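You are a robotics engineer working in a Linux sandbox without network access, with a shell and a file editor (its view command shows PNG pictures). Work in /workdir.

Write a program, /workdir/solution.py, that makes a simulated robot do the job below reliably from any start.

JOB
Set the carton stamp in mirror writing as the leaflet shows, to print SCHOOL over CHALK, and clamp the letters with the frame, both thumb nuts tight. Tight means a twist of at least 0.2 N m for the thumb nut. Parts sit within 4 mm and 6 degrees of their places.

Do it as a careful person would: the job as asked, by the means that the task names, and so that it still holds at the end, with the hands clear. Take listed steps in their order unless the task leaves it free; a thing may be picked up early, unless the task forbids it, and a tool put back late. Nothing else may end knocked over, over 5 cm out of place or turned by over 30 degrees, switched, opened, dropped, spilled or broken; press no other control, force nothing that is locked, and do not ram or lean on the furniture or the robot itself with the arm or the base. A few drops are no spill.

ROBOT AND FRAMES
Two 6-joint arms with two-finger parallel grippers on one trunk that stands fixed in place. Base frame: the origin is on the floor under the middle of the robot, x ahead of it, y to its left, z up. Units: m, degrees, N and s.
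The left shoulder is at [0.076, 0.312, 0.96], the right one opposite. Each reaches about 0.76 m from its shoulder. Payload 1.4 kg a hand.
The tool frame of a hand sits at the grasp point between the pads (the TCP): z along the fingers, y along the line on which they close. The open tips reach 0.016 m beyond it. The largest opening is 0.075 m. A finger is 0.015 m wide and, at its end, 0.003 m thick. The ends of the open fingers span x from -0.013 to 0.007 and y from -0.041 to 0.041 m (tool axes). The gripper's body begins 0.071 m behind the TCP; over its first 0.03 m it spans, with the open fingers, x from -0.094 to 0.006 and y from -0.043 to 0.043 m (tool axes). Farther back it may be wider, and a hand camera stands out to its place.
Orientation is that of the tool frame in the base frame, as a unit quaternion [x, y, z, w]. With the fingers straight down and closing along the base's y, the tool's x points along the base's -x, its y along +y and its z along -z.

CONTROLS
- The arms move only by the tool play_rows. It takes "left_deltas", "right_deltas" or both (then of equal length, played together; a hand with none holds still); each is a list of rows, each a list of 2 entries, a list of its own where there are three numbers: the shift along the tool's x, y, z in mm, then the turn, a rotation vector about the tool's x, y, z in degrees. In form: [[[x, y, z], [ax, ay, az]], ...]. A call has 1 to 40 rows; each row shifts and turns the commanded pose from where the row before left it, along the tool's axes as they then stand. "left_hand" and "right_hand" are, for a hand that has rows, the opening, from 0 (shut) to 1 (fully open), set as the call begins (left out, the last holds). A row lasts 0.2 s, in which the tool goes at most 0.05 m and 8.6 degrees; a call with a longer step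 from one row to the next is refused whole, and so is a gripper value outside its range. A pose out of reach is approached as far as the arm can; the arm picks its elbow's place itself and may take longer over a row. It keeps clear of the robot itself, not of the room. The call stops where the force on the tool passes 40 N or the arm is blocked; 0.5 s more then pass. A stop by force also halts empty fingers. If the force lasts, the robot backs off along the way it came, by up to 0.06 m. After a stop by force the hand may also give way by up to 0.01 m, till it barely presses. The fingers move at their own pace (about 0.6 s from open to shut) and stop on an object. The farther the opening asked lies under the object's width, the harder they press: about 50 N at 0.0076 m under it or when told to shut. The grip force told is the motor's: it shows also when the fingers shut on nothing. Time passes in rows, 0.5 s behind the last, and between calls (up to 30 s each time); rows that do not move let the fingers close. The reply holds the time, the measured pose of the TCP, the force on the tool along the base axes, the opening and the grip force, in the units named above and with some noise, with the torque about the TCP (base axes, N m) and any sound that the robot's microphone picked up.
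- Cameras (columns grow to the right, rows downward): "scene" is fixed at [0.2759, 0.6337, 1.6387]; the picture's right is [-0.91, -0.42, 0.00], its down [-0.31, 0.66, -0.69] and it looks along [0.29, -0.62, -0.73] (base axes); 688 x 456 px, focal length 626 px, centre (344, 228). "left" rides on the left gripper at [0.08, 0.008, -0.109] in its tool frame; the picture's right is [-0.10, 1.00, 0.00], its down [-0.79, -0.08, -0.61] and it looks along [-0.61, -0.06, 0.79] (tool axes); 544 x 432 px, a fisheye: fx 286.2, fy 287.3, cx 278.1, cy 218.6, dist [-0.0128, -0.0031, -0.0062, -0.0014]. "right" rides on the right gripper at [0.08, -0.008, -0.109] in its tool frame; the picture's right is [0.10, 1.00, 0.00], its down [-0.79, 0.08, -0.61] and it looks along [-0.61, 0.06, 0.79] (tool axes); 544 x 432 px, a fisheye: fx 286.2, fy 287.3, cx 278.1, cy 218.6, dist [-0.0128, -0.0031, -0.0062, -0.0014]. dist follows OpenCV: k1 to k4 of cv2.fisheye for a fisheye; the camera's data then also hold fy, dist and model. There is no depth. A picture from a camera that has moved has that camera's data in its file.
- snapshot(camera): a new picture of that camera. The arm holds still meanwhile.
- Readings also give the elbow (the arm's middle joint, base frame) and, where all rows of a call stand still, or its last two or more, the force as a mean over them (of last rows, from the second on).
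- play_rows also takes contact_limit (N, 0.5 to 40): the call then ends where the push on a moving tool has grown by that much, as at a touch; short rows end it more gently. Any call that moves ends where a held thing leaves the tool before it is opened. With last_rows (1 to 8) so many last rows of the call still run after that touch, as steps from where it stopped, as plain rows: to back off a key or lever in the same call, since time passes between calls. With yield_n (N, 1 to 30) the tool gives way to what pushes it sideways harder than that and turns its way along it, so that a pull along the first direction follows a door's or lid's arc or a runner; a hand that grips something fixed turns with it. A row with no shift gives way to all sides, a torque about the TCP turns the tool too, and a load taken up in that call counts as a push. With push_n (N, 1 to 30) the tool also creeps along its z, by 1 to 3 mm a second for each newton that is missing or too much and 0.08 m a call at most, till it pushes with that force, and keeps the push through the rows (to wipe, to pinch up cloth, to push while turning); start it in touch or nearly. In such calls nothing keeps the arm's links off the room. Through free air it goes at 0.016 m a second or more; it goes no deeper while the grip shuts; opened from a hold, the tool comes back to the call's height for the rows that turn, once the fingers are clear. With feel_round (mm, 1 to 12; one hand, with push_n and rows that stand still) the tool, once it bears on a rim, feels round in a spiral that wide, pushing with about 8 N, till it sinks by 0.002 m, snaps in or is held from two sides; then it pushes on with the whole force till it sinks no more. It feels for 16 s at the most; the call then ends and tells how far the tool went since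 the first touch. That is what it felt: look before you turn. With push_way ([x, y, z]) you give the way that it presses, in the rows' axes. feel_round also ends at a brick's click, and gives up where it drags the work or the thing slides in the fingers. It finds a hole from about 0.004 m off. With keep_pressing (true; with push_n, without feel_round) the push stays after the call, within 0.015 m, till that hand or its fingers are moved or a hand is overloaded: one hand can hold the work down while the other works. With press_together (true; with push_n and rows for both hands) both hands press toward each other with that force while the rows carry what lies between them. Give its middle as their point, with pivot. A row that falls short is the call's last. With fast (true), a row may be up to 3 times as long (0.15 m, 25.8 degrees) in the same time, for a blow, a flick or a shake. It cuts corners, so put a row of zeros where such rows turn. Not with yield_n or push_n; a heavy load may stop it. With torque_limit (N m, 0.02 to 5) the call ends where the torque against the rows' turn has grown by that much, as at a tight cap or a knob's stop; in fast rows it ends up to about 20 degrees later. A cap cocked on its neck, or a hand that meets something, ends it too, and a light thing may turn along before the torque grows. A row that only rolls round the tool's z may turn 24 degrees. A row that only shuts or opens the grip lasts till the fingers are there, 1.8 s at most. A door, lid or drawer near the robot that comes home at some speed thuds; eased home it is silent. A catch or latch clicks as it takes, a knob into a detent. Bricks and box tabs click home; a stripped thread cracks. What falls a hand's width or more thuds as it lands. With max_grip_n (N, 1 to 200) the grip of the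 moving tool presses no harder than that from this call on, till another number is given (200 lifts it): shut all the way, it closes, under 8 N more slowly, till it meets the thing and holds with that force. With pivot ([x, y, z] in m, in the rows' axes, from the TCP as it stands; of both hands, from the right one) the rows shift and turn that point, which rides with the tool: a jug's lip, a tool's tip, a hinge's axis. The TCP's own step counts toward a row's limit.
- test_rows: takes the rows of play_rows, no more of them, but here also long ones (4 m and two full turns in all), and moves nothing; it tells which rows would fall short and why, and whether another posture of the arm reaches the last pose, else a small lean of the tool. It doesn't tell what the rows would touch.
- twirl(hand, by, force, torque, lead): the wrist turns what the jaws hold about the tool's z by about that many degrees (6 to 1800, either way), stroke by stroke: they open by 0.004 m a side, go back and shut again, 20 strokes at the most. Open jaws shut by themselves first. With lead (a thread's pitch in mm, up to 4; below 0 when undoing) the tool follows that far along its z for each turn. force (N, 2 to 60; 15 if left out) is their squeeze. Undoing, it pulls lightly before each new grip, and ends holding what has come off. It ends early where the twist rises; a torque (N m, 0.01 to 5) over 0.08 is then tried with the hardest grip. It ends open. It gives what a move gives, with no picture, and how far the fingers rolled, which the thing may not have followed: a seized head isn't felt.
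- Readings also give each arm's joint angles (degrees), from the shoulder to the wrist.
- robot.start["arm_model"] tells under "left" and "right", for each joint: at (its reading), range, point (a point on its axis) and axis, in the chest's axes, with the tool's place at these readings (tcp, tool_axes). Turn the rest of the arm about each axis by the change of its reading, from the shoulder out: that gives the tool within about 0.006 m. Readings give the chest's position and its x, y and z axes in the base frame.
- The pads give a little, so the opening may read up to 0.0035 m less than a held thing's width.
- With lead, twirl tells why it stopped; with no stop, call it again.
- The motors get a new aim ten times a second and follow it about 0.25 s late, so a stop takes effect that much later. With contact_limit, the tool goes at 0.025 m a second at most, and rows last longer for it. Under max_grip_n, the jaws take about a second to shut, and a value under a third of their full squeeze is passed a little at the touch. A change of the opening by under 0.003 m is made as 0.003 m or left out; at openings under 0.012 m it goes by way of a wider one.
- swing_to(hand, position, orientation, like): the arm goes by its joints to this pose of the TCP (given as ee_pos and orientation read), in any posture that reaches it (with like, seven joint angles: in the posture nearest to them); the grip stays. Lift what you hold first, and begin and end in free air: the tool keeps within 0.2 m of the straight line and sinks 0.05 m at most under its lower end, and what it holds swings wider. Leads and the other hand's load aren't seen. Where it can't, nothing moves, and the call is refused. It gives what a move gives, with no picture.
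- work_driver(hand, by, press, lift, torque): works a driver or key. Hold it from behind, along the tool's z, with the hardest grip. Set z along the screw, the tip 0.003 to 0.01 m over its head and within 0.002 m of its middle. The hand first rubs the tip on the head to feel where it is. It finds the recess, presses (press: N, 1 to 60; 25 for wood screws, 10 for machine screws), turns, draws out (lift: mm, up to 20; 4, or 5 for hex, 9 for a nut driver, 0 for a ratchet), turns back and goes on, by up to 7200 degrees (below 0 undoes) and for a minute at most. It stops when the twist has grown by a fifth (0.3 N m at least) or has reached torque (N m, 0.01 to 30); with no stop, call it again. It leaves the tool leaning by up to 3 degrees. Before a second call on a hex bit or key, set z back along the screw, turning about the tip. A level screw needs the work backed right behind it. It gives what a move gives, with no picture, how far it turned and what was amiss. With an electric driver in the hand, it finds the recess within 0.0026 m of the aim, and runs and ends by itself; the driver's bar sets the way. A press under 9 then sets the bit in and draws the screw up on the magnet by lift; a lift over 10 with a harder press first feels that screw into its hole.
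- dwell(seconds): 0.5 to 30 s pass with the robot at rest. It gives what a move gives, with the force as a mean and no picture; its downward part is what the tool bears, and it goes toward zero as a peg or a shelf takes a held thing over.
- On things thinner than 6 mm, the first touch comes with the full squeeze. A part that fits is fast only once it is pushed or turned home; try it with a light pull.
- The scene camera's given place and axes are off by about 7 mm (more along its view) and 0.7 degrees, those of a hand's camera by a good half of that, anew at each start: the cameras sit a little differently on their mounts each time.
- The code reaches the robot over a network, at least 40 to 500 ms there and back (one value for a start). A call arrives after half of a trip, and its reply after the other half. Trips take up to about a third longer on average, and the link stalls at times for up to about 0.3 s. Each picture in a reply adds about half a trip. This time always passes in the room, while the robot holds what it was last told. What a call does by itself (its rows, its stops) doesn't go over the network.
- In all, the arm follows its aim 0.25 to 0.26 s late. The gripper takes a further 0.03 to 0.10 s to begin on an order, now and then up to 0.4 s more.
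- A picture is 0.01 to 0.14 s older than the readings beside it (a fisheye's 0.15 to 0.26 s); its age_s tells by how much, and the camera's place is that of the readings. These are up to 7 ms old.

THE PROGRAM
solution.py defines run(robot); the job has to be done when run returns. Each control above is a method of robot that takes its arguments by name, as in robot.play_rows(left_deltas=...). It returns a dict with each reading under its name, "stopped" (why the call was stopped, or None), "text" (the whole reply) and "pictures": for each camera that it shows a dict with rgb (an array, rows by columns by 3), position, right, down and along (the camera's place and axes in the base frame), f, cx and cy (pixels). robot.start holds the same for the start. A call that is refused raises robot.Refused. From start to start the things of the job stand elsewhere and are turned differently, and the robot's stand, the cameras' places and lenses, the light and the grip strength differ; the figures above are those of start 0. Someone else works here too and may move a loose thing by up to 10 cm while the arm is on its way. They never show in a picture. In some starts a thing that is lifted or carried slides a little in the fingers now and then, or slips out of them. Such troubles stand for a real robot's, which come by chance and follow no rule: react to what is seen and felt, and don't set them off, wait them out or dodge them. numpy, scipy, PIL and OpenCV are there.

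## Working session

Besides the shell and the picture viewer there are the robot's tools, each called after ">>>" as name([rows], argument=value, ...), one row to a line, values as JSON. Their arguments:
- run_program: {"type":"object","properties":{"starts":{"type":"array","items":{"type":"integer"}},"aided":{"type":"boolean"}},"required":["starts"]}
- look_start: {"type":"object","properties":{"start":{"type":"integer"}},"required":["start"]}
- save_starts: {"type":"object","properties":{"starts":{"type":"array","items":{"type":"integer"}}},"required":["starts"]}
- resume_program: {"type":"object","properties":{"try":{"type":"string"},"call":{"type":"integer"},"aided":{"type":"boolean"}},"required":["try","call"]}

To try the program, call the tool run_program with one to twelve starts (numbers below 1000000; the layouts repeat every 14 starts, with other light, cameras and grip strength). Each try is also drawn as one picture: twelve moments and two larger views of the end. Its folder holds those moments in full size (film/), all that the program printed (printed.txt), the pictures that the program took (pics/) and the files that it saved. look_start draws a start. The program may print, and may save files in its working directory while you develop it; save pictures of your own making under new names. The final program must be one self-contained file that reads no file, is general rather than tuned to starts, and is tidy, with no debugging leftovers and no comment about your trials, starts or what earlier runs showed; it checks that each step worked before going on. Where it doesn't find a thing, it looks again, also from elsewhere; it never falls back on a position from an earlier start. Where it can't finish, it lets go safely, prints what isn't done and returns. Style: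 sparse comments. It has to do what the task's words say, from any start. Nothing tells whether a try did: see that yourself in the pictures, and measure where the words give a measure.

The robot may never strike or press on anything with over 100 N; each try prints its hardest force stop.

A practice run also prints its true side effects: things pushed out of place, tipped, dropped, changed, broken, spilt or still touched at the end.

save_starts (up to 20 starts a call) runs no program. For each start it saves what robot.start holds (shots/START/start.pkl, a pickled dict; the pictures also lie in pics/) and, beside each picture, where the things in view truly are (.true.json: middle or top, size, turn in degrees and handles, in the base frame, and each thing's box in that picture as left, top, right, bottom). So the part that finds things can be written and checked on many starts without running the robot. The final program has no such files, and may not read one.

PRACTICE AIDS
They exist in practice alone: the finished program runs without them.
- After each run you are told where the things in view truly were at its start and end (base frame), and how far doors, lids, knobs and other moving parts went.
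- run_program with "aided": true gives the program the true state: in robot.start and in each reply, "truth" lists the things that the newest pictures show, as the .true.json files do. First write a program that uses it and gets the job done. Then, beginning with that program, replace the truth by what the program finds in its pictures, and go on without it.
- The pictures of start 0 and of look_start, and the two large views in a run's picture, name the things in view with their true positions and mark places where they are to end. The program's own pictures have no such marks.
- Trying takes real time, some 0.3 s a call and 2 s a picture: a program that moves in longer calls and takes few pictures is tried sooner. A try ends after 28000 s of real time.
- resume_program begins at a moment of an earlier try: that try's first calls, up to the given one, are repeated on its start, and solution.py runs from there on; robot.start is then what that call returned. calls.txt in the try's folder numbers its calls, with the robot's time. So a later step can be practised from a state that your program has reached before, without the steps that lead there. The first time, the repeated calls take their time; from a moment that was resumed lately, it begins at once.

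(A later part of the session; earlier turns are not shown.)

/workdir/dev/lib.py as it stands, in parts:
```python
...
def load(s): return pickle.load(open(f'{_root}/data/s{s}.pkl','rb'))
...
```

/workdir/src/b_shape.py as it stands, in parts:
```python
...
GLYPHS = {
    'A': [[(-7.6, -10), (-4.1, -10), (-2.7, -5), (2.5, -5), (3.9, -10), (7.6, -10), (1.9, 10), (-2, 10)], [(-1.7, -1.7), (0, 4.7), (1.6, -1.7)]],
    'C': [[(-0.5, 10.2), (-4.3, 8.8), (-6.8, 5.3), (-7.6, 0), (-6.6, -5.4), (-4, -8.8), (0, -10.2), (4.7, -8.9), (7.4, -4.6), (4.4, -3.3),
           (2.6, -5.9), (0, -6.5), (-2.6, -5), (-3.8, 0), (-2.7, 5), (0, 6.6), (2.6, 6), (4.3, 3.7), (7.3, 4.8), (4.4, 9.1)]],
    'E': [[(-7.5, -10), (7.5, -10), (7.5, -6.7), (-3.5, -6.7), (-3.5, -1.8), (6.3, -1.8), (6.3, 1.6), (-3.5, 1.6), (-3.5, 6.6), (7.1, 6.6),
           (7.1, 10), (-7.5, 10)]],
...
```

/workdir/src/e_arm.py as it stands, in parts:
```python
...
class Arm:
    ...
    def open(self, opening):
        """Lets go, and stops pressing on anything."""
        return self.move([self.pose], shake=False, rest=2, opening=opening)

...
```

```bash
cd /workdir && cat src/i_hands.py src/j_job.py dev/y.py dev/full.py dev/ed.py dev/show.py dev/n.sh
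```

```text
# ---------------------------------------------------------------- picking and putting

FEELERS = np.vstack([np.zeros((1, 2)), circle(1.6 * MM, 6), circle(3 * MM, 9)])


class Hands(Bench):
    def look_at_held(self, arm):
        """Finds how the thing lies in the fingers; returns the view."""
        view, thing = self.look(arm), arm.held
        pinch, tries = apply(view.hand.pose, -PINCH[:3, 3]), []
        for sizes in ((2, 0.7, 2, 1, 5, 1), (5, 0.7, 5, 1.5, 14, 1.5)):
            tries.append(refit([view], Thing(thing.kind, view.hand.pose @ arm.grip), self.others(thing), spread_of(*sizes, frame=view.hand.pose), pinch, 1500))
            if tries[-1].match > 0.6:
                break
        seen = max(tries, key=lambda t: t.evidence)
        self.note('held', seen, twist_between(arm.grip, inverse(view.hand.pose) @ seen.pose), view.match)  # DEV
        if seen.match > 0.33:
            thing.pose, arm.grip = seen.pose, inverse(view.hand.pose) @ seen.pose
        return view

    def check_room(self, view, point):
        """Gives up the approach if the picture shows that something has come near the point."""
        known = list(self.things)
        self.discover([view], 0.8, point)
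        if any(t not in known for t in self.things):
            raise Mishap('something has been moved')

    def confirm(self, view, thing):
        """Corrects the pose of a thing that is about to be taken."""
        seen = refit([view], Thing(thing.kind, thing.pose), self.others(thing), spread_of(4, 4, 1, 1.5, 1.5, 5))
        change = twist_between(thing.pose, seen.pose)
        self.note('pick', seen, change, view.match, *(read_glyph([view], seen, self.others(thing))[list(GLYPHS).index(thing.kind)] * 10 if thing.kind in GLYPHS else []))  # DEV
        misread = thing.kind in GLYPHS and 0 < read_glyph([view], seen, self.others(thing))[list(GLYPHS).index(thing.kind)].max() < 0.55
        if seen.match < 0.42 or misread:
            self.lose(thing)
            self.discover([view], 0.7, seen.centre)
            raise Mishap(f'the {thing.kind} is not where it was')
        thing.pose = seen.pose
        if length(change[:3]) > 8 * MM or length(change[3:]) > 12 * DEG and thing.kind != NUT:
            raise Mishap(f'the {thing.kind} has shifted')

    def lose(self, thing):
        self.things, self.done = ([t for t in things if t is not thing] for things in (self.things, self.done))
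        self.losses.append(thing.centre)

    def pick(self, thing, step, play=PLAY):
        arm, thing.pose = self.arms[step.side], step.start
        self.hover(arm, HOVER @ thing.pose @ step.grasp, step.width + play)
        view = self.look(arm)
        self.confirm(view, thing)
        self.check_room(view, thing.centre)
        self.check(arm, arm.settle(thing.pose @ step.grasp, most=10 * MM))
        self.check(arm, arm.shut())
        self.note('shut', arm.opening * 1e3, twist_between(thing.pose @ step.grasp, arm.pose))  # DEV
        if not step.width - 4.5 * MM < arm.opening < step.width + 7 * MM:
            arm.open(step.width + play)
            self.lose(thing)
            raise Mishap(f'the fingers missed the {thing.kind}')
        arm.held, arm.grip = thing, inverse(step.grasp)
        return arm

    def lift(self, arm):
        self.check(arm, arm.move(line(arm.pose, within_reach(arm.side, HOVER @ arm.pose), 0.012), shake=False, rest=2))

    def release(self, arm, play=PLAY):
        arm.held.pose = arm.pose @ arm.grip
        arm.held = None
        arm.open(arm.opening + play)
        self.lift(arm)

    def feel_down(self, arm, seat, force, enough):
        """Presses the held thing lightly down, feeling round about, till it has sunk to its seat."""
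        goal, spots, trim, before = seat @ inverse(arm.grip), list(FEELERS), np.zeros(2), np.inf
        while True:
            off = twist_between(goal, arm.pose)
            self.note('feel', off)  # DEV
            if off[2] > before - 2 * MM:
                trim = np.clip(trim + 0.6 * (spots.pop(0) - off[:2]), -4 * MM, 4 * MM)
            if off[2] < enough or not spots:
                return off[2] < enough
            before = min(before, off[2])
            rub = [shift(*point + trim + spots[0], off[2]) @ goal for point in circle(MM, 8)]
            self.check(arm, arm.move(rub + [shift(*trim + spots[0], off[2]) @ goal], push=-force * UP, jitter=0.7))

    def set_down(self, arm, pose, level):
        def hand(height):
            return shift(z=level + height - Thing(arm.held.kind, pose).lowest) @ pose @ inverse(arm.grip)

        self.hover(arm, hand(0.035))
        self.check_room(self.look_at_held(arm), pose[:3, 3])
        self.check(arm, arm.move(line(arm.pose, hand(0), 0.012), push=-0.4 * UP))
        self.release(arm)

    def put(self, arm, pose):
        """Sets the held thing down on the board, and looks how it has come to lie."""
        thing = arm.held
        self.set_down(arm, pose, BOARD_Z)
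        view = self.look(arm)
        self.things.remove(thing)
        seen = identify([view], thing.centre, [BOARD_Z], self.others(), False)
        if plain(seen) or seen.kind == thing.kind and seen.match > 0.6:
            self.add(seen)
        elif not self.inspect(thing.centre * (1, 1, 0) + (BOARD_Z + 0.012) * UP):
            self.losses.append(thing.centre)

    def put_aside(self, arm):
        """Frees the hand at the handiest empty place."""
        thing, ground = arm.held, self.ground(arm.held)
        if thing is self.frame:
            rests = twins(FRAME, self.station.pose @ ON_RESTS)
            self.set_down(arm, max(rests, key=lambda pose: pose[:3, 0] @ (arm.pose @ arm.grip)[:3, 0]), REST_Z)
            return
        attitude = rigid((arm.pose @ arm.grip)[:3, :3], (0, 0, 0))
        attitudes = [attitude] + [np.eye(4)] * int(tilt_of(attitude) < 60 * DEG)
        poses = np.array([shift(*spot - Thing(thing.kind, a).lowest * UP) @ turn(2, yaw) @ a
                          for spot in free_spots(self.station, ground) for yaw in np.arange(0, 360, 20) * DEG for a in attitudes])
        costs = strain(arm.side, poses @ inverse(arm.grip), ground, arm.opening + PLAY) + 2 * (1 - poses[:, 2, 2])
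        self.put(arm, poses[np.argmin(costs)])

    def fetch(self, kind, goals, prices):
        """Gets a thing of that kind into a hand that can bring it to one of the goals."""
        for _ in range(10):
            if not any(t.kind in (kind, UNREAD if kind != NUT else kind) for t in self.loose):
                self.search()
            options = [t for t in self.loose if t.kind == kind] or [t for t in self.loose if t.kind == UNREAD and kind != NUT]
            for thing in sorted(options, key=lambda t: length(t.centre - goals[0, :3, 3])):
                step = plan(thing, goals, prices, self.station, self.ground(thing), thing.kind == kind)
                if step:
                    break
            else:
                for thing in options:
                    self.lose(thing)
                raise Mishap(f'there is no {kind} that a hand can take')
            self.note('plan', thing, step.side, step.last, step.cost)  # DEV
            arm = self.pick(thing, step)
            if step.last:
                return arm, step.target
            self.put(arm, step.target)
        raise Mishap(f'the {kind} keeps eluding the hand')


# ---------------------------------------------------------------- the job

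PITCH = 0.0202
LEANS = np.array([10, 13, 16, 19, 22, 25])
HEEL = shift(-0.016)
NUT_SEAT = RIM_Z + 0.0077
TIGHT = 0.45  # N m as read, of which the joints' friction takes up to 0.15


class Job(Hands):
    def slot(self, x, number):
        return self.station.pose @ shift(x, (number - 2.5) * PITCH, FLOOR_Z)

    def leanings(self, place):
        """A block goes in leaning on its near heel, as the hand can't reach the holder upright."""
        return np.array([place @ HEEL @ turn(1, -lean * DEG) @ inverse(HEEL) for lean in LEANS]), ((LEANS - 10) / 11) ** 2

    def block_at(self, x, number):
        return next((t for t in self.done if length(t.pose[:3, 3] - self.slot(x, number)[:3, 3]) < MM), None)

    def on_stud(self, end):
        axis = apply(self.station.pose, (0, end * STUD_Y, 0))
        return next((t for t in self.things if t.kind == NUT and length((t.centre - axis)[:2]) < 3.5 * MM and tilt_of(t.pose) < 15 * DEG), None)

    def tidy(self):
        """Finds what is lacking, and fetches out what lies loose on the holder or would be shut off behind it."""
        self.search()
        places = {thing: apply(inverse(self.station.pose), thing.centre) for thing in self.loose if thing not in (self.on_stud(1), self.on_stud(-1))}
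        for thing, (x, y, z) in sorted(places.items(), key=lambda item: -item[1][1] - 3 * item[1][2]):
            if abs(y) < 0.13 and (z > FLOOR_Z or x > 0.05 and thing.kind in (*PARTS, UNREAD) and not self.done):
                step = plan(thing, *self.leanings(self.slot(ROW_X, 2.5)), self.station, self.ground(thing), False)
                if step:
                    self.put(self.pick(thing, step), step.target)

    def set_block(self, kind, x, number):
        place = self.slot(x, number)
        arm, leaning = self.fetch(kind, *self.leanings(place))
        block, planned = arm.held, arm.grip

        def hand(x, y, z):
            return shift(x * MM, y * MM, z * MM) @ leaning @ inverse(arm.grip)

        self.hover(arm, hand(5, 7, 42))
        self.look_at_held(arm)
        slide = twist_between(inverse(planned), inverse(arm.grip))
        if abs(slide[1]) > 5 * MM or abs(slide[2]) > 7 * MM or length(slide[3:]) > 15 * DEG:
            raise Mishap(f'the {kind} has slid in the fingers')
        self.check(arm, arm.settle(hand(6, 5, 9), most=10 * MM))
        if number == 5:
            self.check(arm, arm.move([hand(6, 0, 9)], push=(0, -0.6, 0)))
            self.check(arm, arm.move([hand(6, 0, 4), hand(6, 0, 0)], push=(0, -0.5, -1)))
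        else:
            self.check(arm, arm.move([hand(6, 5, 4), hand(6, 5, 0)], shake=False, push=(0, 0, -1)))
            self.check(arm, arm.move([hand(3, 4, 0), hand(0, 3, 0)], shake=False, push=(-0.8, 0, -1.2)))
        self.check(arm, arm.move([hand(0, 0, 0)] * 2, push=(-1, -0.8 * (number < 5), -1.2)))
        self.note('home', twist_between(leaning @ HEEL, arm.pose @ arm.grip @ HEEL))  # DEV
        self.release(arm, 10 * MM)
        block.pose = place
        if not self.sits(block, place, [self.look(arm)]):
            self.lose(block)
            raise Mishap(f'the {kind} does not sit in its place')
        self.done.append(block)

    def sits(self, thing, place, views):
        seen = refit(views, Thing(thing.kind, place), self.others(thing), spread_of(1.5, 2, 1.5, 3, 3, 2))
        off = twist_between(place, seen.pose)
        self.note('sits', seen, off, *[v.match for v in views], *(read_glyph(views, seen, self.others(thing))[list(GLYPHS).index(thing.kind)] * 10 if thing.kind in GLYPHS else []))  # DEV
        return seen.match > 0.42 and abs(off[:3]).max() < 3.8 * MM and length(off[3:]) < 5.5 * DEG

    def proofread(self):
        """Checks every letter; one that is amiss comes out again, with those that follow it."""
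        views = self.close_ups(apply(self.station.pose, 0.826 * UP), 2, 0.06)
        for x, row in ROWS:
            blocks = [self.block_at(x, number) for number in range(len(row))]
            amiss = [not any(self.sits(block, block.pose, [view]) for view in views) for block in blocks]
            if any(amiss):
                first = amiss.index(True)
                self.done = [t for t in self.done if t not in blocks[first:]]
                for block in itertools.compress(blocks, amiss):
                    self.lose(block)

    def lay_frame(self):
        frame, seat = self.frame, self.station.pose @ shift(-0.5 * MM, 0, RIM_Z)
        if frame not in self.things:
            self.find_frame()
        step = plan_frame(frame, seat, self.ground(frame))
        if step is None:
            raise Mishap('no hand can take the frame')
        self.note('plan', frame, step.side, tilt_of(step.target) / DEG, step.cost)  # DEV
        arm = self.pick(frame, step, 2 * PLAY)
        low = 0.052 * np.sin(tilt_of(step.target))

        def hand(height):
            return shift(z=height + low) @ step.target @ inverse(arm.grip)

        self.hover(arm, hand(0.045))
        for _ in range(2):
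            self.look_at_held(arm)
            self.check(arm, arm.settle(hand(0.032), most=10 * MM))
        self.feel_down(arm, step.target, 2, 2.5 * MM + low)
        self.release(arm)
        if not self.sits(frame, seat, [self.look(arm)]):
            self.lose(frame)
            raise Mishap('the frame does not sit on the holder')
        frame.pose = seat
        self.done.append(frame)

    def start_nut(self, top):
        arm, target = self.fetch(NUT, twins(NUT, top), np.zeros(24))
        nut = arm.held

        def hand(height):
            return shift(z=height * MM) @ target @ inverse(arm.grip)

        self.hover(arm, hand(30))
        for height in (16, 10):
            self.look_at_held(arm)
            self.check(arm, arm.settle(hand(height), most=10 * MM))
        if not self.feel_down(arm, target, 3, 2.4 * MM):
            self.look_at_held(arm)
            if not self.feel_down(arm, target, 3, 3.5 * MM):
                raise Mishap('the nut does not go on its stud')
        self.release(arm, 0.02)
        return nut

    def fit_nut(self, end, slow=False):
        top = self.station.pose @ shift(0, end * STUD_Y, STUD_Z - 5 * MM)
        nut = self.on_stud(end) or self.start_nut(top)
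        if nut not in self.done:
            nut.pose = top.copy()
            self.done.append(nut)
        self.screw_down(nut, slow)

    def follow_nut(self, nut, view):
        """Finds how high a nut stands on its stud."""
        seen = refit([view], Thing(NUT, nut.pose), self.others(nut), spread_of(0.7, 0.7, 3, 1.5, 1.5, 0), search=300)
        self.note('nut', seen, (seen.pose[2, 3] - NUT_SEAT) * 1e3, twist_between(nut.pose, seen.pose), view.match)  # DEV
        if seen.match < 0.4 or length((seen.centre - nut.centre)[:2]) > 3.5 * MM:
            self.lose(nut)
            raise Mishap('the nut is not on its stud')
        nut.pose = shift(*nut.pose[:2, 3], max(seen.pose[2, 3], NUT_SEAT))

    def screw_down(self, nut, slow):
        """Turns the nut stroke by stroke till it meets the frame, then slowly till it is tight."""
        choice = plan_strokes(nut.pose[:3, 3] * (1, 1, 0) + (NUT_SEAT + 4 * MM) * UP, self.ground(nut))
        if choice is None:
            raise Mishap('no hand can turn the nut')
        arm, arc = self.arms[choice[0]], choice[1]
        self.note('arc', arm.side, len(arc), np.arccos(-arc[0, 2, 2]) / DEG)  # DEV
        self.hover(arm, HOVER @ arc[0], NUT_OPENING)
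        self.follow_nut(nut, self.look(arm))
        for stroke in range(10 * 45 // len(arc)):
            poses = shift(z=nut.pose[2, 3] - NUT_SEAT) @ arc
            self.check(arm, arm.settle(poses[0], most=12 * MM))
            self.check(arm, arm.shut())
            width = arm.opening
            if not NUT_WIDTH - 4 * MM < width < NUT_WIDTH + 2.5 * MM:
                raise Mishap('the fingers missed the nut')
            if slow:
                tight = self.tighten(arm, poses)
            else:
                tight, slow = False, bool(arm.move(poses[1:], shake=False, torque_limit=0.25))
            reached = np.argmin([length(twist_between(pose, arm.pose)[3:]) for pose in poses])
            self.note('stroke', stroke, width * 1e3, reached, arm.twist, slow, twist_between(poses[reached], arm.pose))  # DEV
            arm.open(NUT_OPENING)
            if tight:
                self.lift(arm)
                self.follow_nut(nut, self.look(arm))
                if nut.pose[2, 3] > NUT_SEAT + 2.5 * MM:
                    raise Mishap('the nut is stuck above the frame')
                return
            self.check(arm, arm.move(shift(z=8 * MM) @ poses[reached::-1], shake=False))
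            nut.pose[2, 3] = max(NUT_SEAT, nut.pose[2, 3] - reached / 45 * MM)
            if stroke % 4 == 3:
                self.follow_nut(nut, self.look(arm))
        raise Mishap('the nut does not get tight')

    def tighten(self, arm, poses):
        twists = []
        for pose in [p for pair in zip(poses, poses[1:]) for p in line(*pair, angle=4.5 * DEG)]:
            self.check(arm, arm.move([pose], shake=False, rest=2))
            twists.append(arm.twist)
            if twists[-1] > TIGHT:
                break
        self.note('tighten', *twists)  # DEV
        return twists[-1] > TIGHT

    def recover(self):
        """Gets the busy hand clear and empty."""
        arm = self.busy
        if arm is None:
            return
        if arm.held and arm.opening < 0.012:
            arm.held.pose = arm.pose @ arm.grip
            self.lose(arm.held)
            arm.held = None
        if not arm.held and arm.opening < 0.03:
            arm.open(0.04)
        with contextlib.suppress(Mishap):
            self.lift(arm)
        if arm.held:
            self.put_aside(arm)

    def attempt(self, step, *arguments):
        for left in range(6, -1, -1):
            try:
                if left < 6:
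                    self.recover()
                self.tidy()
                return step(*arguments)
            except Mishap as mishap:
                self.note('MISHAP', str(mishap))  # DEV
                if not left:
                    raise

    def vacancies(self):
        return [(kind, x, number) for x, row in ROWS for number, kind in enumerate(row) if not self.block_at(x, number)]

    def work(self):
        self.find_station()
        self.survey(self.calibrate())
        self.finish()  # DEV
    def finish(self):  # DEV
        for _ in range(3):
            for vacancy in self.vacancies():
                self.attempt(self.set_block, *vacancy)
            self.attempt(self.proofread)
            if not self.vacancies():
                break
        else:
            raise Mishap('the letters do not stay in their places')
        self.attempt(self.lay_frame)
        for end, slow in ((1, False), (-1, False), (1, True)):
            self.attempt(self.fit_nut, end, slow)
        self.park()




import pickle, time, traceback
np.set_printoptions(precision=1,suppress=True,linewidth=250)
U=np.repeat([1e3,1/DEG],3)
def kind_of(n): return NUT if 'nut' in n else BLANK if 'blank' in n else FRAME if 'frame' in n else n[7].upper() if 'letter' in n else None
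class Y(Job):
    def __init__(s,robot):
        s.log=[]; s.states={}; s.truth=[]; s.stats={}; s.calls=0; s.now=0; s.out=open('notes.txt','w'); s.sounds=[]; s.t0=time.time()
        class R:
            start=dict(robot.start); Refused=robot.Refused
            if not {'left','right'}<=set(start.get('pictures') or {}): start['pictures']=pickle.load(open('/workdir/shots/100/start.pkl','rb'))['pictures']
            def __getattr__(r,n):
                def f(**k):
                    o=getattr(robot,n)(**k); s.calls+=1; s.now=o.get('time_s',s.now)
                    s.truth=o.get('truth') or s.truth
                    x=[l for l in o['text'].split('\n') if not l.startswith(('left_','right_','left joints','right joints','time_s','chest','truth')) and len(l)<600 and l.strip()]
                    if x and n!='snapshot': s.note('  >>',' / '.join(x)[:400])
                    return o
                return f
        super().__init__(R())
    def look(s,arm,picture=None):
        p=picture or arm.picture(); v=super().look(arm,p)
        s.log.append(dict(cam=arm.side,tag='',pic=p,true=v.hand.pose,mount=arm.mount,match=v.match,truth=s.truth,read={k:x for k,x in arm.reply.items() if k not in('pictures','truth')},things=[(t.kind,t.pose.copy()) for t in s.others()])); return v
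    def stat(s,k,v): s.stats.setdefault(k,[]).append(v*U)
    def fmt(s,m):
        if isinstance(m,Thing):
            c=apply(inverse(s.station.pose),m.centre)*1e3; o=f'{m.kind} m{m.match:.2f} e{m.evidence:.0f} ({c[0]:.0f},{c[1]:.0f},{c[2]:.0f}) y{yaw_of(m.pose)/DEG:.0f} t{tilt_of(m.pose)/DEG:.0f}'
            if s.log: s.log[-1]['things']=[(k,p) for k,p in s.log[-1]['things'] if length(p[:3,3]-m.pose[:3,3])>.012 or k!=m.kind]+[(m.kind,m.pose.copy())]
            return o
        if isinstance(m,np.ndarray): return '['+' '.join(f'{x:.1f}' if len(m)==6 else f'{x:.0f}' for x in (m*U if len(m)==6 else m))+']'
        return f'{m:.2f}' if isinstance(m,float) else str(m)
    def note(s,tag,*more):
        l=f"{s.now:.0f} c{s.calls} #{len(s.log)-1} {tag} "+' '.join(s.fmt(m) for m in more)
        if s.log and tag[0]!=' ': s.log[-1]['tag']=tag
        s.out.write(l+'\n'); s.out.flush()
        if tag=='MISHAP': print(l[:150])
    def attempt(s,step,*a):
        s.note('STEP',step.__name__,*a)
        st=dict(station=s.station,frame=s.frame,things=s.things,done=s.done,busy=s.busy and s.busy.side,arms={k:{n:getattr(x,n) for n in('command','bias','mount','fix')}|dict(seen=x.error.seen,solved=x.error.solved) for k,x in s.arms.items()})
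        T=lambda t:(t.kind,t.pose.copy(),t in s.done); st['things']=[T(t) for t in s.things]; st['station']=s.station.pose; st['frame']=s.frame.pose; del st['done']
        s.states[s.calls]=pickle.dumps(st)
        return super().attempt(step,*a)
    def restore(s,run,call):
        import glob
        st=pickle.loads(pickle.load(open(glob.glob(f'/workdir/runs/{run}*/states.pkl')[0],'rb'))[call])
        s.station=Thing('station',st['station']); s.things=[Thing(k,p) for k,p,_ in st['things']]; s.done=[t for t,x in zip(s.things,st['things']) if x[2]]
        s.frame=next((t for t in s.things if t.kind==FRAME),Thing(FRAME,st['frame'])); s.busy=s.arms.get(st['busy']); s.calls=call
        for k,x in s.arms.items():
            d=st['arms'][k]; x.error.seen,x.error.solved=d.pop('seen'),d.pop('solved'); x.__dict__.update(d)
    def true(s,kind,near):
        c=[t for t in s.truth if kind_of(t['name'])==kind]; m=[t['centre'] for t in s.truth if 'mount' in t['name']]
        if not c or not m: return '?'
        o=np.array(m[0])*(1,1,0); n=apply(inverse(s.station.pose),near); t=min(c,key=lambda t:length(t['centre']-o-n))
        return 'TRUE(%.0f,%.0f,%.0f) t%d'%(*((t['centre']-o)*1e3),t['tilt'])
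    def save(s):
        pickle.dump(s.states,open('states.pkl','wb'))
        for k,v in s.stats.items(): s.note('stat',k,*[np.percentile(v,q,axis=0)/U for q in (0,10,50,90,100)])
        for l in s.log: l['pic']=dict(l['pic'],rgb=cv2.imencode('.jpg',l['pic']['rgb'],[1,97,cv2.IMWRITE_JPEG_SAMPLING_FACTOR,cv2.IMWRITE_JPEG_SAMPLING_FACTOR_444])[1])
        pickle.dump(s.log,open('log.pkl','wb'))
def run(robot):
    j=Y(robot)
    try: j.work(); print('finished',j.now,j.calls,len(j.log),round(time.time()-j.t0))
    except Mishap as e: print('GAVE UP',e)
    except Exception: print(traceback.format_exc()[-900:])
    finally: j.save()
def sub(p,*pairs):
    p='/workdir/'+p; s=open(p).read()
    for a,b in zip(pairs[::2],pairs[1::2]):
        assert s.count(a)==1,(p,a,s.count(a)); s=s.replace(a,b)
    open(p,'w').write(s)
def between(p,a,b,new):
    p='/workdir/'+p; s=open(p).read(); i=s.index(a); j=s.index(b,i) if b else len(s)
    open(p,'w').write(s[:i]+new+s[j:])
from lib import *
def getlog(run): 
    log=pickle.load(open(glob.glob(f'/workdir/runs/{run}*/log.pkl')[0],'rb'))
    return log
def getview(l):
    p=l['pic']; p=dict(p,rgb=cv2.imdecode(p['rgb'],1)) if p['rgb'].ndim<3 else p
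    v=View(p); v.pose=l['true']@l['mount']; v.hand=Thing('hand',l['true'],hand_shape(l['read'][l['cam']+'_grip_width'])); v.match=l.get('match',0); return v
if __name__=='__main__':
    log=getlog(sys.argv[1]); ims=[]
    for i in sys.argv[2:]:
        l=log[int(i.rstrip('r'))]; v=getview(l); th=[Thing(k,p) for k,p in l['things']]
        im=(overlay(v,th,s=2) if i[-1]!='r' else cv2.resize(v.rgb[:,:,::-1],None,fx=2,fy=2,interpolation=cv2.INTER_CUBIC))[40:680,160:940].copy(); cv2.putText(im,f"{i} {l['tag']}",(5,25),0,.8,(0,255,255),2); ims.append(im)
    sheet(ims,2)
def getstate(run,call):
    st=pickle.loads(pickle.load(open(glob.glob(f'/workdir/runs/{run}*/states.pkl')[0],'rb'))[call])
    s=Job.__new__(Job); s.failures=[]; s.note=lambda *a:None; s.losses=[]; s.empties=[]
    s.station=Thing('station',st['station']); s.things=[Thing(k,p) for k,p,_ in st['things']]; s.done=[t for t,x in zip(s.things,st['things']) if x[2]]
    s.frame=next((t for t in s.things if t.kind==FRAME),None); return s
#!/bin/bash
# n.sh run from to : notes between sim times
cut -c1-${4:-170} /workdir/runs/$1*/notes.txt | awk -v a=$2 -v b=$3 '$1>=a && $1<=b'
```

```bash
cd /workdir && cat dev/lib.py && python - <<'E'
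import pickle,numpy as np
S=pickle.load(open('tmp/S.pkl','rb'))
print(type(S),len(S),type(S[0]))
x=S[0]
print([ (type(a),getattr(a,'shape',None)) for a in (x if isinstance(x,(tuple,list)) else [x])])
E
ls runs | tail -12; ls tmp | head -50
```

```text
import glob,os,sys,pickle,time
_root=os.path.dirname(os.path.dirname(os.path.abspath(__file__)))
for _f in sorted(glob.glob(_root+'/src/*.py')): exec(compile(open(_f).read(),_f,'exec'))
np.set_printoptions(precision=2,suppress=True,linewidth=170)
def load(s): return pickle.load(open(f'{_root}/data/s{s}.pkl','rb'))
def kind_of(n): return NUT if 'nut' in n else BLANK if 'blank' in n else FRAME if 'frame' in n else n[7].upper() if 'letter' in n else None
def overlay(view,things,others=(),s=2,crop=None):
    im=cv2.resize(np.ascontiguousarray(view.rgb[:,:,::-1]),None,fx=s,fy=s,interpolation=cv2.INTER_CUBIC)
    S=Sight(view,things,others)
    if len(S.points):
        px,n=S.layout(np.eye(4)); o=S.measure(px,n,1.5)
        for u,e in zip(px,o):
            cv2.circle(im,tuple(np.int32((u+.5)*s*16-8).tolist()),16 if s<4 else 24,(0,255,0) if abs(e)<0.8 else (0,0,255),-1,cv2.LINE_AA,4)
    if crop is not None:
        c=np.int32(view.project(np.array(crop[0]))*s); r=crop[1]*s
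        im=cv2.copyMakeBorder(im,r,r,r,r,0); c=np.clip(c,0,np.array(im.shape[1::-1])-2*r); im=im[c[1]:c[1]+2*r,c[0]:c[0]+2*r]
    return im
def sheet(ims,cols,out='a'):
    ims=list(ims)
    while len(ims)%cols: ims.append(np.zeros_like(ims[0]))
    cv2.imwrite(f'{_root}/tmp/{out}.png',np.vstack([np.hstack(ims[i:i+cols]) for i in range(0,len(ims),cols)]))
<class 'list'> 97 <class 'tuple'>
[(<class 'str'>, None), (<class 'int'>, None), (<class 'numpy.ndarray'>, (4, 4)), (<class 'numpy.ndarray'>, (261, 201, 3)), (<class 'numpy.float64'>, ()), (<class 'numpy.float64'>, ()), (<class 'numpy.ndarray'>, (2,))]
021_start8
022_start3
023_start3
024_start3
025_start3
026_start3
027_start1
027_start12
028_start13
028_start4
028_start5
028_start7
S.pkl
a.png
b.png
ba_005_start10.pkl
ba_005_start2.pkl
c.png
leaf.png
m.py
m0.png
m1.png
m2.png
m3.png
mont.py
n1.png
n2.png
n3.png
n4.png
st.py
z.png
z.py
```

```bash
cd /workdir && dev/n.sh 028_start4 0 420 150 | grep -v '>>' | head -80; fc-list | head -30
```

```text
4 c3 #-1 station 0.88
45 c22 #-1 mount left 0.83
45 c22 #-1 mount right 0.87
45 c22 #8 drift [8 -11] 0.71 0.63 0.62 0.65 0.63 0.75 0.69 0.57 0.66
45 c22 #17 drift [0 -0] 0.71 0.63 0.62 0.65 0.63 0.75 0.69 0.57 0.66
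45 c22 #17 found O m0.78 e97 (-127,400,756) y32 t0
45 c22 #17 found C m0.71 e143 (-135,240,766) y-0 t1
45 c22 #17 found H m0.67 e130 (-118,-218,765) y13 t1
45 c22 #17 found E m0.66 e125 (-64,-240,765) y0 t1
45 c22 #17 found L m0.75 e81 (-30,375,755) y-85 t0
45 c22 #17 found L m0.74 e155 (-82,226,766) y91 t1
45 c22 #17 found nut m0.83 e105 (51,328,759) y0 t0
45 c22 #17 found A m0.73 e95 (-159,-295,765) y-172 t1
45 c22 #17 found H m0.68 e141 (-124,-168,766) y176 t1
45 c22 #17 found R m0.72 e122 (-65,-180,766) y91 t1
45 c22 #17 found O m0.70 e78 (88,-116,765) y106 t1
45 c22 #17 found nut m0.74 e64 (60,-285,759) y-1 t0
45 c22 #17 found K m0.61 e77 (88,171,766) y139 t1
45 c22 #17 found C m0.70 e109 (71,225,766) y62 t1
45 c22 #17 doubt 1.59
81 c28 #20 inspect0 blank m0.43 e6 (1,-117,813) y-129 t162
81 c28 #20 inspect blank m0.46 e13 (4,-116,814) y-125 t159
81 c28 #20 doubt 1.51
129 c35 #23 inspect blank m0.80 e81 (-66,374,751) y150 t90
129 c35 #23 found tipped block m0.80 e81 (-66,374,751) y150 t90
129 c35 #23 doubt 1.28
146 c41 #26 inspect0 blank m0.60 e16 (78,221,760) y-95 t2
146 c41 #26 inspect blank m0.76 e18 (80,224,762) y153 t90
146 c41 #26 doubt 1.10
174 c48 #29 inspect0 nut m0.59 e13 (111,-49,762) y-87 t152
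174 c48 #29 inspect blank m0.69 e10 (104,-59,758) y39 t157
174 c48 #29 doubt 1.08
224 c55 #32 inspect blank m0.33 e-10 (-191,350,765) y-96 t157
224 c55 #32 doubt 1.05
248 c62 #35 inspect0 nut m0.38 e-3 (-212,-345,753) y-158 t135
248 c62 #35 inspect nut m0.43 e7 (-199,-342,751) y35 t40
248 c62 #35 doubt 1.03
280 c69 #38 inspect0 nut m0.40 e2 (-78,379,749) y144 t35
280 c69 #38 inspect letter m0.60 e34 (-68,371,750) y-31 t91
280 c69 #38 doubt 0.97
308 c75 #41 inspect0 blank m0.37 e-3 (-135,115,772) y-2 t72
308 c75 #41 inspect nut m0.31 e-4 (-136,106,761) y-74 t162
308 c75 #41 doubt 0.93
345 c81 #44 inspect0 letter m0.49 e13 (-100,81,760) y0 t179
345 c81 #44 inspect blank m0.47 e11 (-100,81,762) y-1 t178
345 c81 #44 doubt 0.93
372 c87 #47 inspect0 blank m0.47 e12 (-171,82,762) y2 t179
372 c87 #47 inspect blank m0.50 e15 (-171,62,762) y-180 t180
372 c87 #47 STEP set_block S 0.03 0bash: fc-list: command not found
```

```bash
cd /workdir/dev && cat > /tmp/s1.py <<'E'
from lib import *
S=pickle.load(open('/workdir/tmp/S.pkl','rb'))
print([ (s[0],s[1],round(s[4],2),round(s[5],2)) for s in S[:12]])
ims=[s[3] for s in S if s[4]>0.8 or True]
w=np.array([s[4] for s in S]); d=np.array([s[5] for s in S]); print(np.percentile(w,[0,25,50,75,100]),np.percentile(d,[0,25,50,75,100]))
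E
OMP_NUM_THREADS=1 PYTHONPATH=. python /tmp/s1.py; cd ..; dev/n.sh 028_start4 372 1200 150 | grep -v '>>' | grep -v 'inspect0' | awk '!/inspect/ || $6>"m0.6"' | head -70
```

```text
372 c87 #47 STEP set_block S 0.03 0
422 c106 #56 found O m0.79 e99 (-127,400,756) y32 t0
422 c106 #56 found C m0.75 e173 (-135,240,766) y-0 t1
422 c106 #56 found E m0.70 e159 (-65,-240,766) y-0 t1
422 c106 #56 found nut m0.81 e103 (51,328,759) y1 t0
422 c106 #56 found L m0.73 e78 (-30,375,755) y-84 t0
422 c106 #56 found H m0.69 e150 (-118,-218,766) y-167 t1
422 c106 #56 found R m0.75 e130 (-65,-180,766) y90 t1
422 c106 #56 found L m0.73 e143 (-82,226,766) y92 t1
422 c106 #56 found A m0.68 e104 (-159,-295,766) y-172 t0
422 c106 #56 found S m0.71 e123 (-20,-147,766) y-172 t1
422 c106 #56 found O m0.76 e91 (88,-116,765) y106 t1
422 c106 #56 found H m0.69 e145 (-124,-169,766) y176 t1
422 c106 #56 found nut m0.77 e47 (60,-285,759) y0 t0
422 c106 #56 found K m0.57 e66 (88,172,766) y142 t1
422 c106 #56 found C m0.68 e100 (71,224,766) y61 t1
422 c106 #56 doubt 1.55
450 c113 #59 inspect blank m0.76 e73 (-66,374,751) y150 t90
450 c113 #59 found tipped block m0.76 e73 (-66,374,751) y150 t90
469 c117 #60 pick O m0.63 e29 (87,-118,766) y-75 t1 [-1.3 -1.9 0.8 -0.4 0.1 -0.8] 0.70 7.55 7.56
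478 c121 #60 shut 25.20 [-0.0 0.3 -0.5 0.0 0.2 -0.1]
486 c124 #61 held O m0.53 e16 (-159,166,798) y-60 t0 [-1.3 0.1 1.0 -0.1 -0.6 -0.0] 0.63
492 c128 #62 found O m0.61 e26 (-161,165,765) y-55 t1
492 c128 #62 plan S m0.71 e123 (-20,-147,766) y-172 t1 right True 1.16
501 c131 #63 pick S m0.72 e35 (-20,-146,767) y-173 t1 [-0.6 0.5 0.8 -1.7 0.8 -0.8] 0.74 9.34 8.82
511 c135 #63 shut 24.80 [1.8 -0.9 6.9 0.2 -0.7 -0.3]
524 c139 #64 held S m0.62 e28 (31,-33,846) y0 t16 [2.2 -0.1 6.8 0.4 0.0 0.5] 0.79
524 c139 #64 MISHAP the S has slid in the fingers
535 c143 #65 held S m0.59 e24 (-88,-301,802) y-120 t0 [-0.3 -0.1 0.5 0.2 -0.1 -0.3] 0.84
542 c147 #66 found S m0.68 e35 (-84,-297,766) y-120 t0
542 c147 #66 plan S m0.68 e35 (-84,-297,766) y-120 t0 right True 0.39
547 c150 #67 pick S m0.77 e47 (-85,-297,767) y-120 t1 [-1.1 0.1 1.0 -0.3 -0.6 -0.2] 0.89 8.68 8.52
552 c152 #67 shut 25.20 [0.1 0.4 1.1 -0.1 -0.1 -0.1]
562 c155 #68 held S m0.58 e22 (17,-40,856) y0 t12 [0.8 0.0 1.2 -0.2 0.4 0.5] 0.76
575 c161 #68 home [-1.1 -0.2 3.2 0.1 0.1 -0.2]
578 c164 #69 sits S m0.74 e40 (26,-49,812) y-0 t2 [-0.3 1.4 0.4 1.6 -0.4 -0.4] 0.75 9.10 8.60
578 c164 #69 STEP set_block C 0.03 1
578 c164 #69 plan C m0.68 e100 (71,224,766) y61 t1 left False 1.66
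591 c168 #70 pick C m0.59 e24 (72,224,766) y62 t1 [0.9 0.1 -0.6 0.1 -0.1 0.6] 0.61 0.00 0.00
601 c172 #70 shut 25.20 [0.2 -0.2 -1.8 -0.0 -0.1 -0.1]
608 c175 #71 held C m0.52 e15 (-85,153,804) y0 t2 [-1.6 -0.2 -1.8 0.0 -2.5 -0.0] 0.45
628 c185 #75 inspect C m0.70 e111 (-84,152,766) y1 t0
628 c185 #75 found C m0.70 e111 (-84,152,766) y1 t0
628 c185 #75 plan C m0.70 e111 (-84,152,766) y1 t0 right True 0.50
643 c190 #76 pick C m0.74 e41 (-83,152,765) y1 t1 [0.0 0.6 -0.3 0.6 -0.0 0.0] 0.82 9.11 5.32
651 c193 #76 shut 25.20 [1.0 -0.1 -0.7 -0.0 -0.1 -0.1]
658 c196 #77 held C m0.50 e13 (18,-22,861) y0 t12 [-2.3 0.2 -0.6 -0.5 -0.8 0.5] 0.78
668 c201 #77 home [0.4 1.1 -1.3 0.3 -0.3 -0.0]
671 c204 #78 sits C m0.67 e25 (26,-31,812) y-0 t1 [-0.1 -0.1 0.4 0.7 -0.5 -0.2] 0.71 9.02 5.07
671 c204 #78 STEP set_block H 0.03 2
671 c204 #78 plan H m0.69 e145 (-124,-169,766) y176 t1 right True 0.43
684 c208 #79 pick H m0.69 e38 (-124,-168,766) y177 t0 [-0.2 0.3 0.2 -0.2 0.5 0.7] 0.86 7.86 7.88
689 c210 #79 shut 25.20 [-0.7 -0.2 0.5 0.1 0.1 -0.2]
702 c214 #80 held H m0.48 e11 (19,-5,858) y-1 t12 [0.2 0.3 -0.2 0.0 -1.1 0.8] 0.73
715 c220 #80 home [-0.1 0.2 -1.0 0.2 -0.0 0.1]
718 c223 #81 sits H m0.66 e26 (26,-10,812) y0 t0 [-0.0 -0.1 0.2 0.2 -0.2 0.1] 0.70 8.06 8.09
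718 c223 #81 STEP set_block O 0.03 3
718 c223 #81 plan O m0.61 e26 (-161,165,765) y-55 t1 right True 0.41
725 c226 #82 pick O m0.72 e43 (-161,164,765) y-59 t1 [0.4 -0.5 0.0 0.0 -0.6 -4.4] 0.62 8.58 8.58
734 c230 #82 shut 25.20 [0.6 -0.4 0.4 0.2 -0.1 -0.0]
747 c235 #83 held O m0.44 e7 (22,19,855) y-0 t12 [-0.2 0.0 1.4 0.2 -0.4 0.6] 0.71
757 c240 #83 home [0.8 3.1 -2.2 0.5 -0.6 0.0]
760 c243 #84 sits O m0.68 e27 (26,10,812) y-1 t1 [0.1 -0.1 0.1 1.2 -0.5 -0.8] 0.73 8.00 8.00
760 c243 #84 STEP set_block O 0.03 4
760 c243 #84 plan O m0.79 e99 (-127,400,756) y32 t0 left False 1.43
774 c247 #85 pick O m0.69 e39 (-127,399,755) y32 t1 [0.1 -0.5 -0.4 1.2 -0.7 0.5] 0.89 9.44 9.45
779 c249 #85 shut 18.90 [1.6 -0.3 0.0 0.0 -0.2 0.1]
786 c252 #86 held O m0.62 e26 (-159,163,801) y-40 t0 [-0.2 0.0 0.5 -0.5 0.6 -0.1] 0.68
793 c256 #87 found O m0.78 e51 (-159,167,766) y-39 t0
793 c256 #87 plan O m0.78 e51 (-159,167,766) y-39 t0 right True 0.42Traceback (most recent call last):
  File "/tmp/s1.py", line 1, in <module>
    from lib import *
  File "/workdir/dev/lib.py", line 3, in <module>
    for _f in sorted(glob.glob(_root+'/src/*.py')): exec(compile(open(_f).read(),_f,'exec'))
                                                    ~~~~^^^^^^^^^^^^^^^^^^^^^^^^^^^^^^^^^^^^
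  File "/workdir/src/a_geo.py", line 11, in <module>
    import cv2
ModuleNotFoundError: No module named 'cv2'
```

```bash
cd /workdir/dev && cat > /workdir/py.sh <<'E'
#!/bin/bash
cd /workdir/dev; OMP_NUM_THREADS=1 PYTHONPATH=$PYTHONPATH:/workdir/dev python "$@"
E
chmod +x /workdir/py.sh; /workdir/py.sh /tmp/s1.py
```

```text
[('028_start4', 90, np.float64(0.11), np.float64(0.86)), ('028_start7', 150, np.float64(0.1), np.float64(0.81)), ('028_start13', 38, np.float64(0.1), np.float64(0.79)), ('021_start8', 54, np.float64(0.11), np.float64(0.81)), ('027_start12', 58, np.float64(0.14), np.float64(0.89)), ('021_start3', 40, np.float64(0.1), np.float64(0.76)), ('028_start7', 146, np.float64(0.12), np.float64(0.82)), ('028_start4', 83, np.float64(0.12), np.float64(0.81)), ('028_start5', 46, np.float64(0.14), np.float64(0.89)), ('027_start12', 59, np.float64(0.13), np.float64(0.85)), ('028_start5', 47, np.float64(0.14), np.float64(0.85)), ('028_start7', 147, np.float64(0.12), np.float64(0.8))]
[0.1  0.13 0.15 0.16 0.2 ] [0.62 0.68 0.74 0.8  0.89]
```

```bash
cd /workdir && cat > /tmp/s1.py <<'E'
from lib import *
S=pickle.load(open('/workdir/tmp/S.pkl','rb'))
def ink(c): c=c.astype(float); a=0.5*c[...,2]-c[...,0]-0.5*c[...,1]; a=a[15:-15,13:-13]; return (a-a.mean())/a.std()
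w=np.array([(s[5]/s[4])**4 for s in S])
M=sum(ink(s[3])*k for s,k in zip(S,w))/w.sum()
lo,hi=np.percentile(M,3),np.percentile(M,97)
im=np.uint8(np.clip((M-lo)/(hi-lo),0,1)*255)
big=cv2.resize(im,None,fx=4,fy=4,interpolation=cv2.INTER_CUBIC)
out=cv2.cvtColor(255-big,cv2.COLOR_GRAY2BGR)
cs,_=cv2.findContours(np.uint8(big>135),cv2.RETR_LIST,cv2.CHAIN_APPROX_NONE)
cv2.drawContours(out,cs,-1,(0,255,0),1)
# rows = x (top of the letter), cols = y (right)
def px(o): o=np.array(o); return np.int32(np.c_[(o[:,0]*10+87+.5)*4,(o[:,1]*10+115+.5)*4])
cv2.polylines(out,[px(GLYPHS['S'][0])],True,(0,0,255),1)
c=max(cs,key=len); a=cv2.approxPolyDP(c,7,True)[:,0]
print([(round((u/4-87.5)/10,1),round((v/4-115.5)/10,1)) for u,v in a.tolist()])
cv2.imwrite('/workdir/tmp/a.png',out[::-1])
E
./py.sh /tmp/s1.py
```

```text
[(-5.1, -9.6), (-6.6, -8.7), (-7.6, -7.6), (-8.3, -6.0), (-8.3, -5.2), (-8.0, -4.9), (-4.2, -4.1), (-3.7, -4.3), (-2.4, -6.1), (-1.2, -6.7), (-0.1, -6.8), (1.8, -6.2), (2.3, -5.5), (2.4, -4.3), (2.1, -3.5), (1.0, -2.6), (-4.5, -0.9), (-6.7, 0.7), (-7.4, 1.9), (-7.7, 3.4), (-7.6, 5.4), (-7.1, 6.7), (-6.4, 7.6), (-5.2, 8.5), (-2.2, 9.7), (1.5, 9.9), (3.3, 9.7), (4.9, 9.1), (6.2, 8.0), (7.3, 6.3), (7.5, 5.7), (7.1, 5.2), (5.6, 4.6), (2.8, 4.2), (2.2, 4.5), (0.9, 6.0), (-1.2, 6.4), (-1.9, 6.2), (-2.5, 5.6), (-2.6, 4.1), (-2.2, 3.4), (-1.4, 2.8), (4.6, 0.9), (8.1, -1.4), (8.6, -3.0), (8.5, -5.8), (8.2, -6.7), (5.5, -8.9), (2.8, -10.0), (-1.3, -10.3)]
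```

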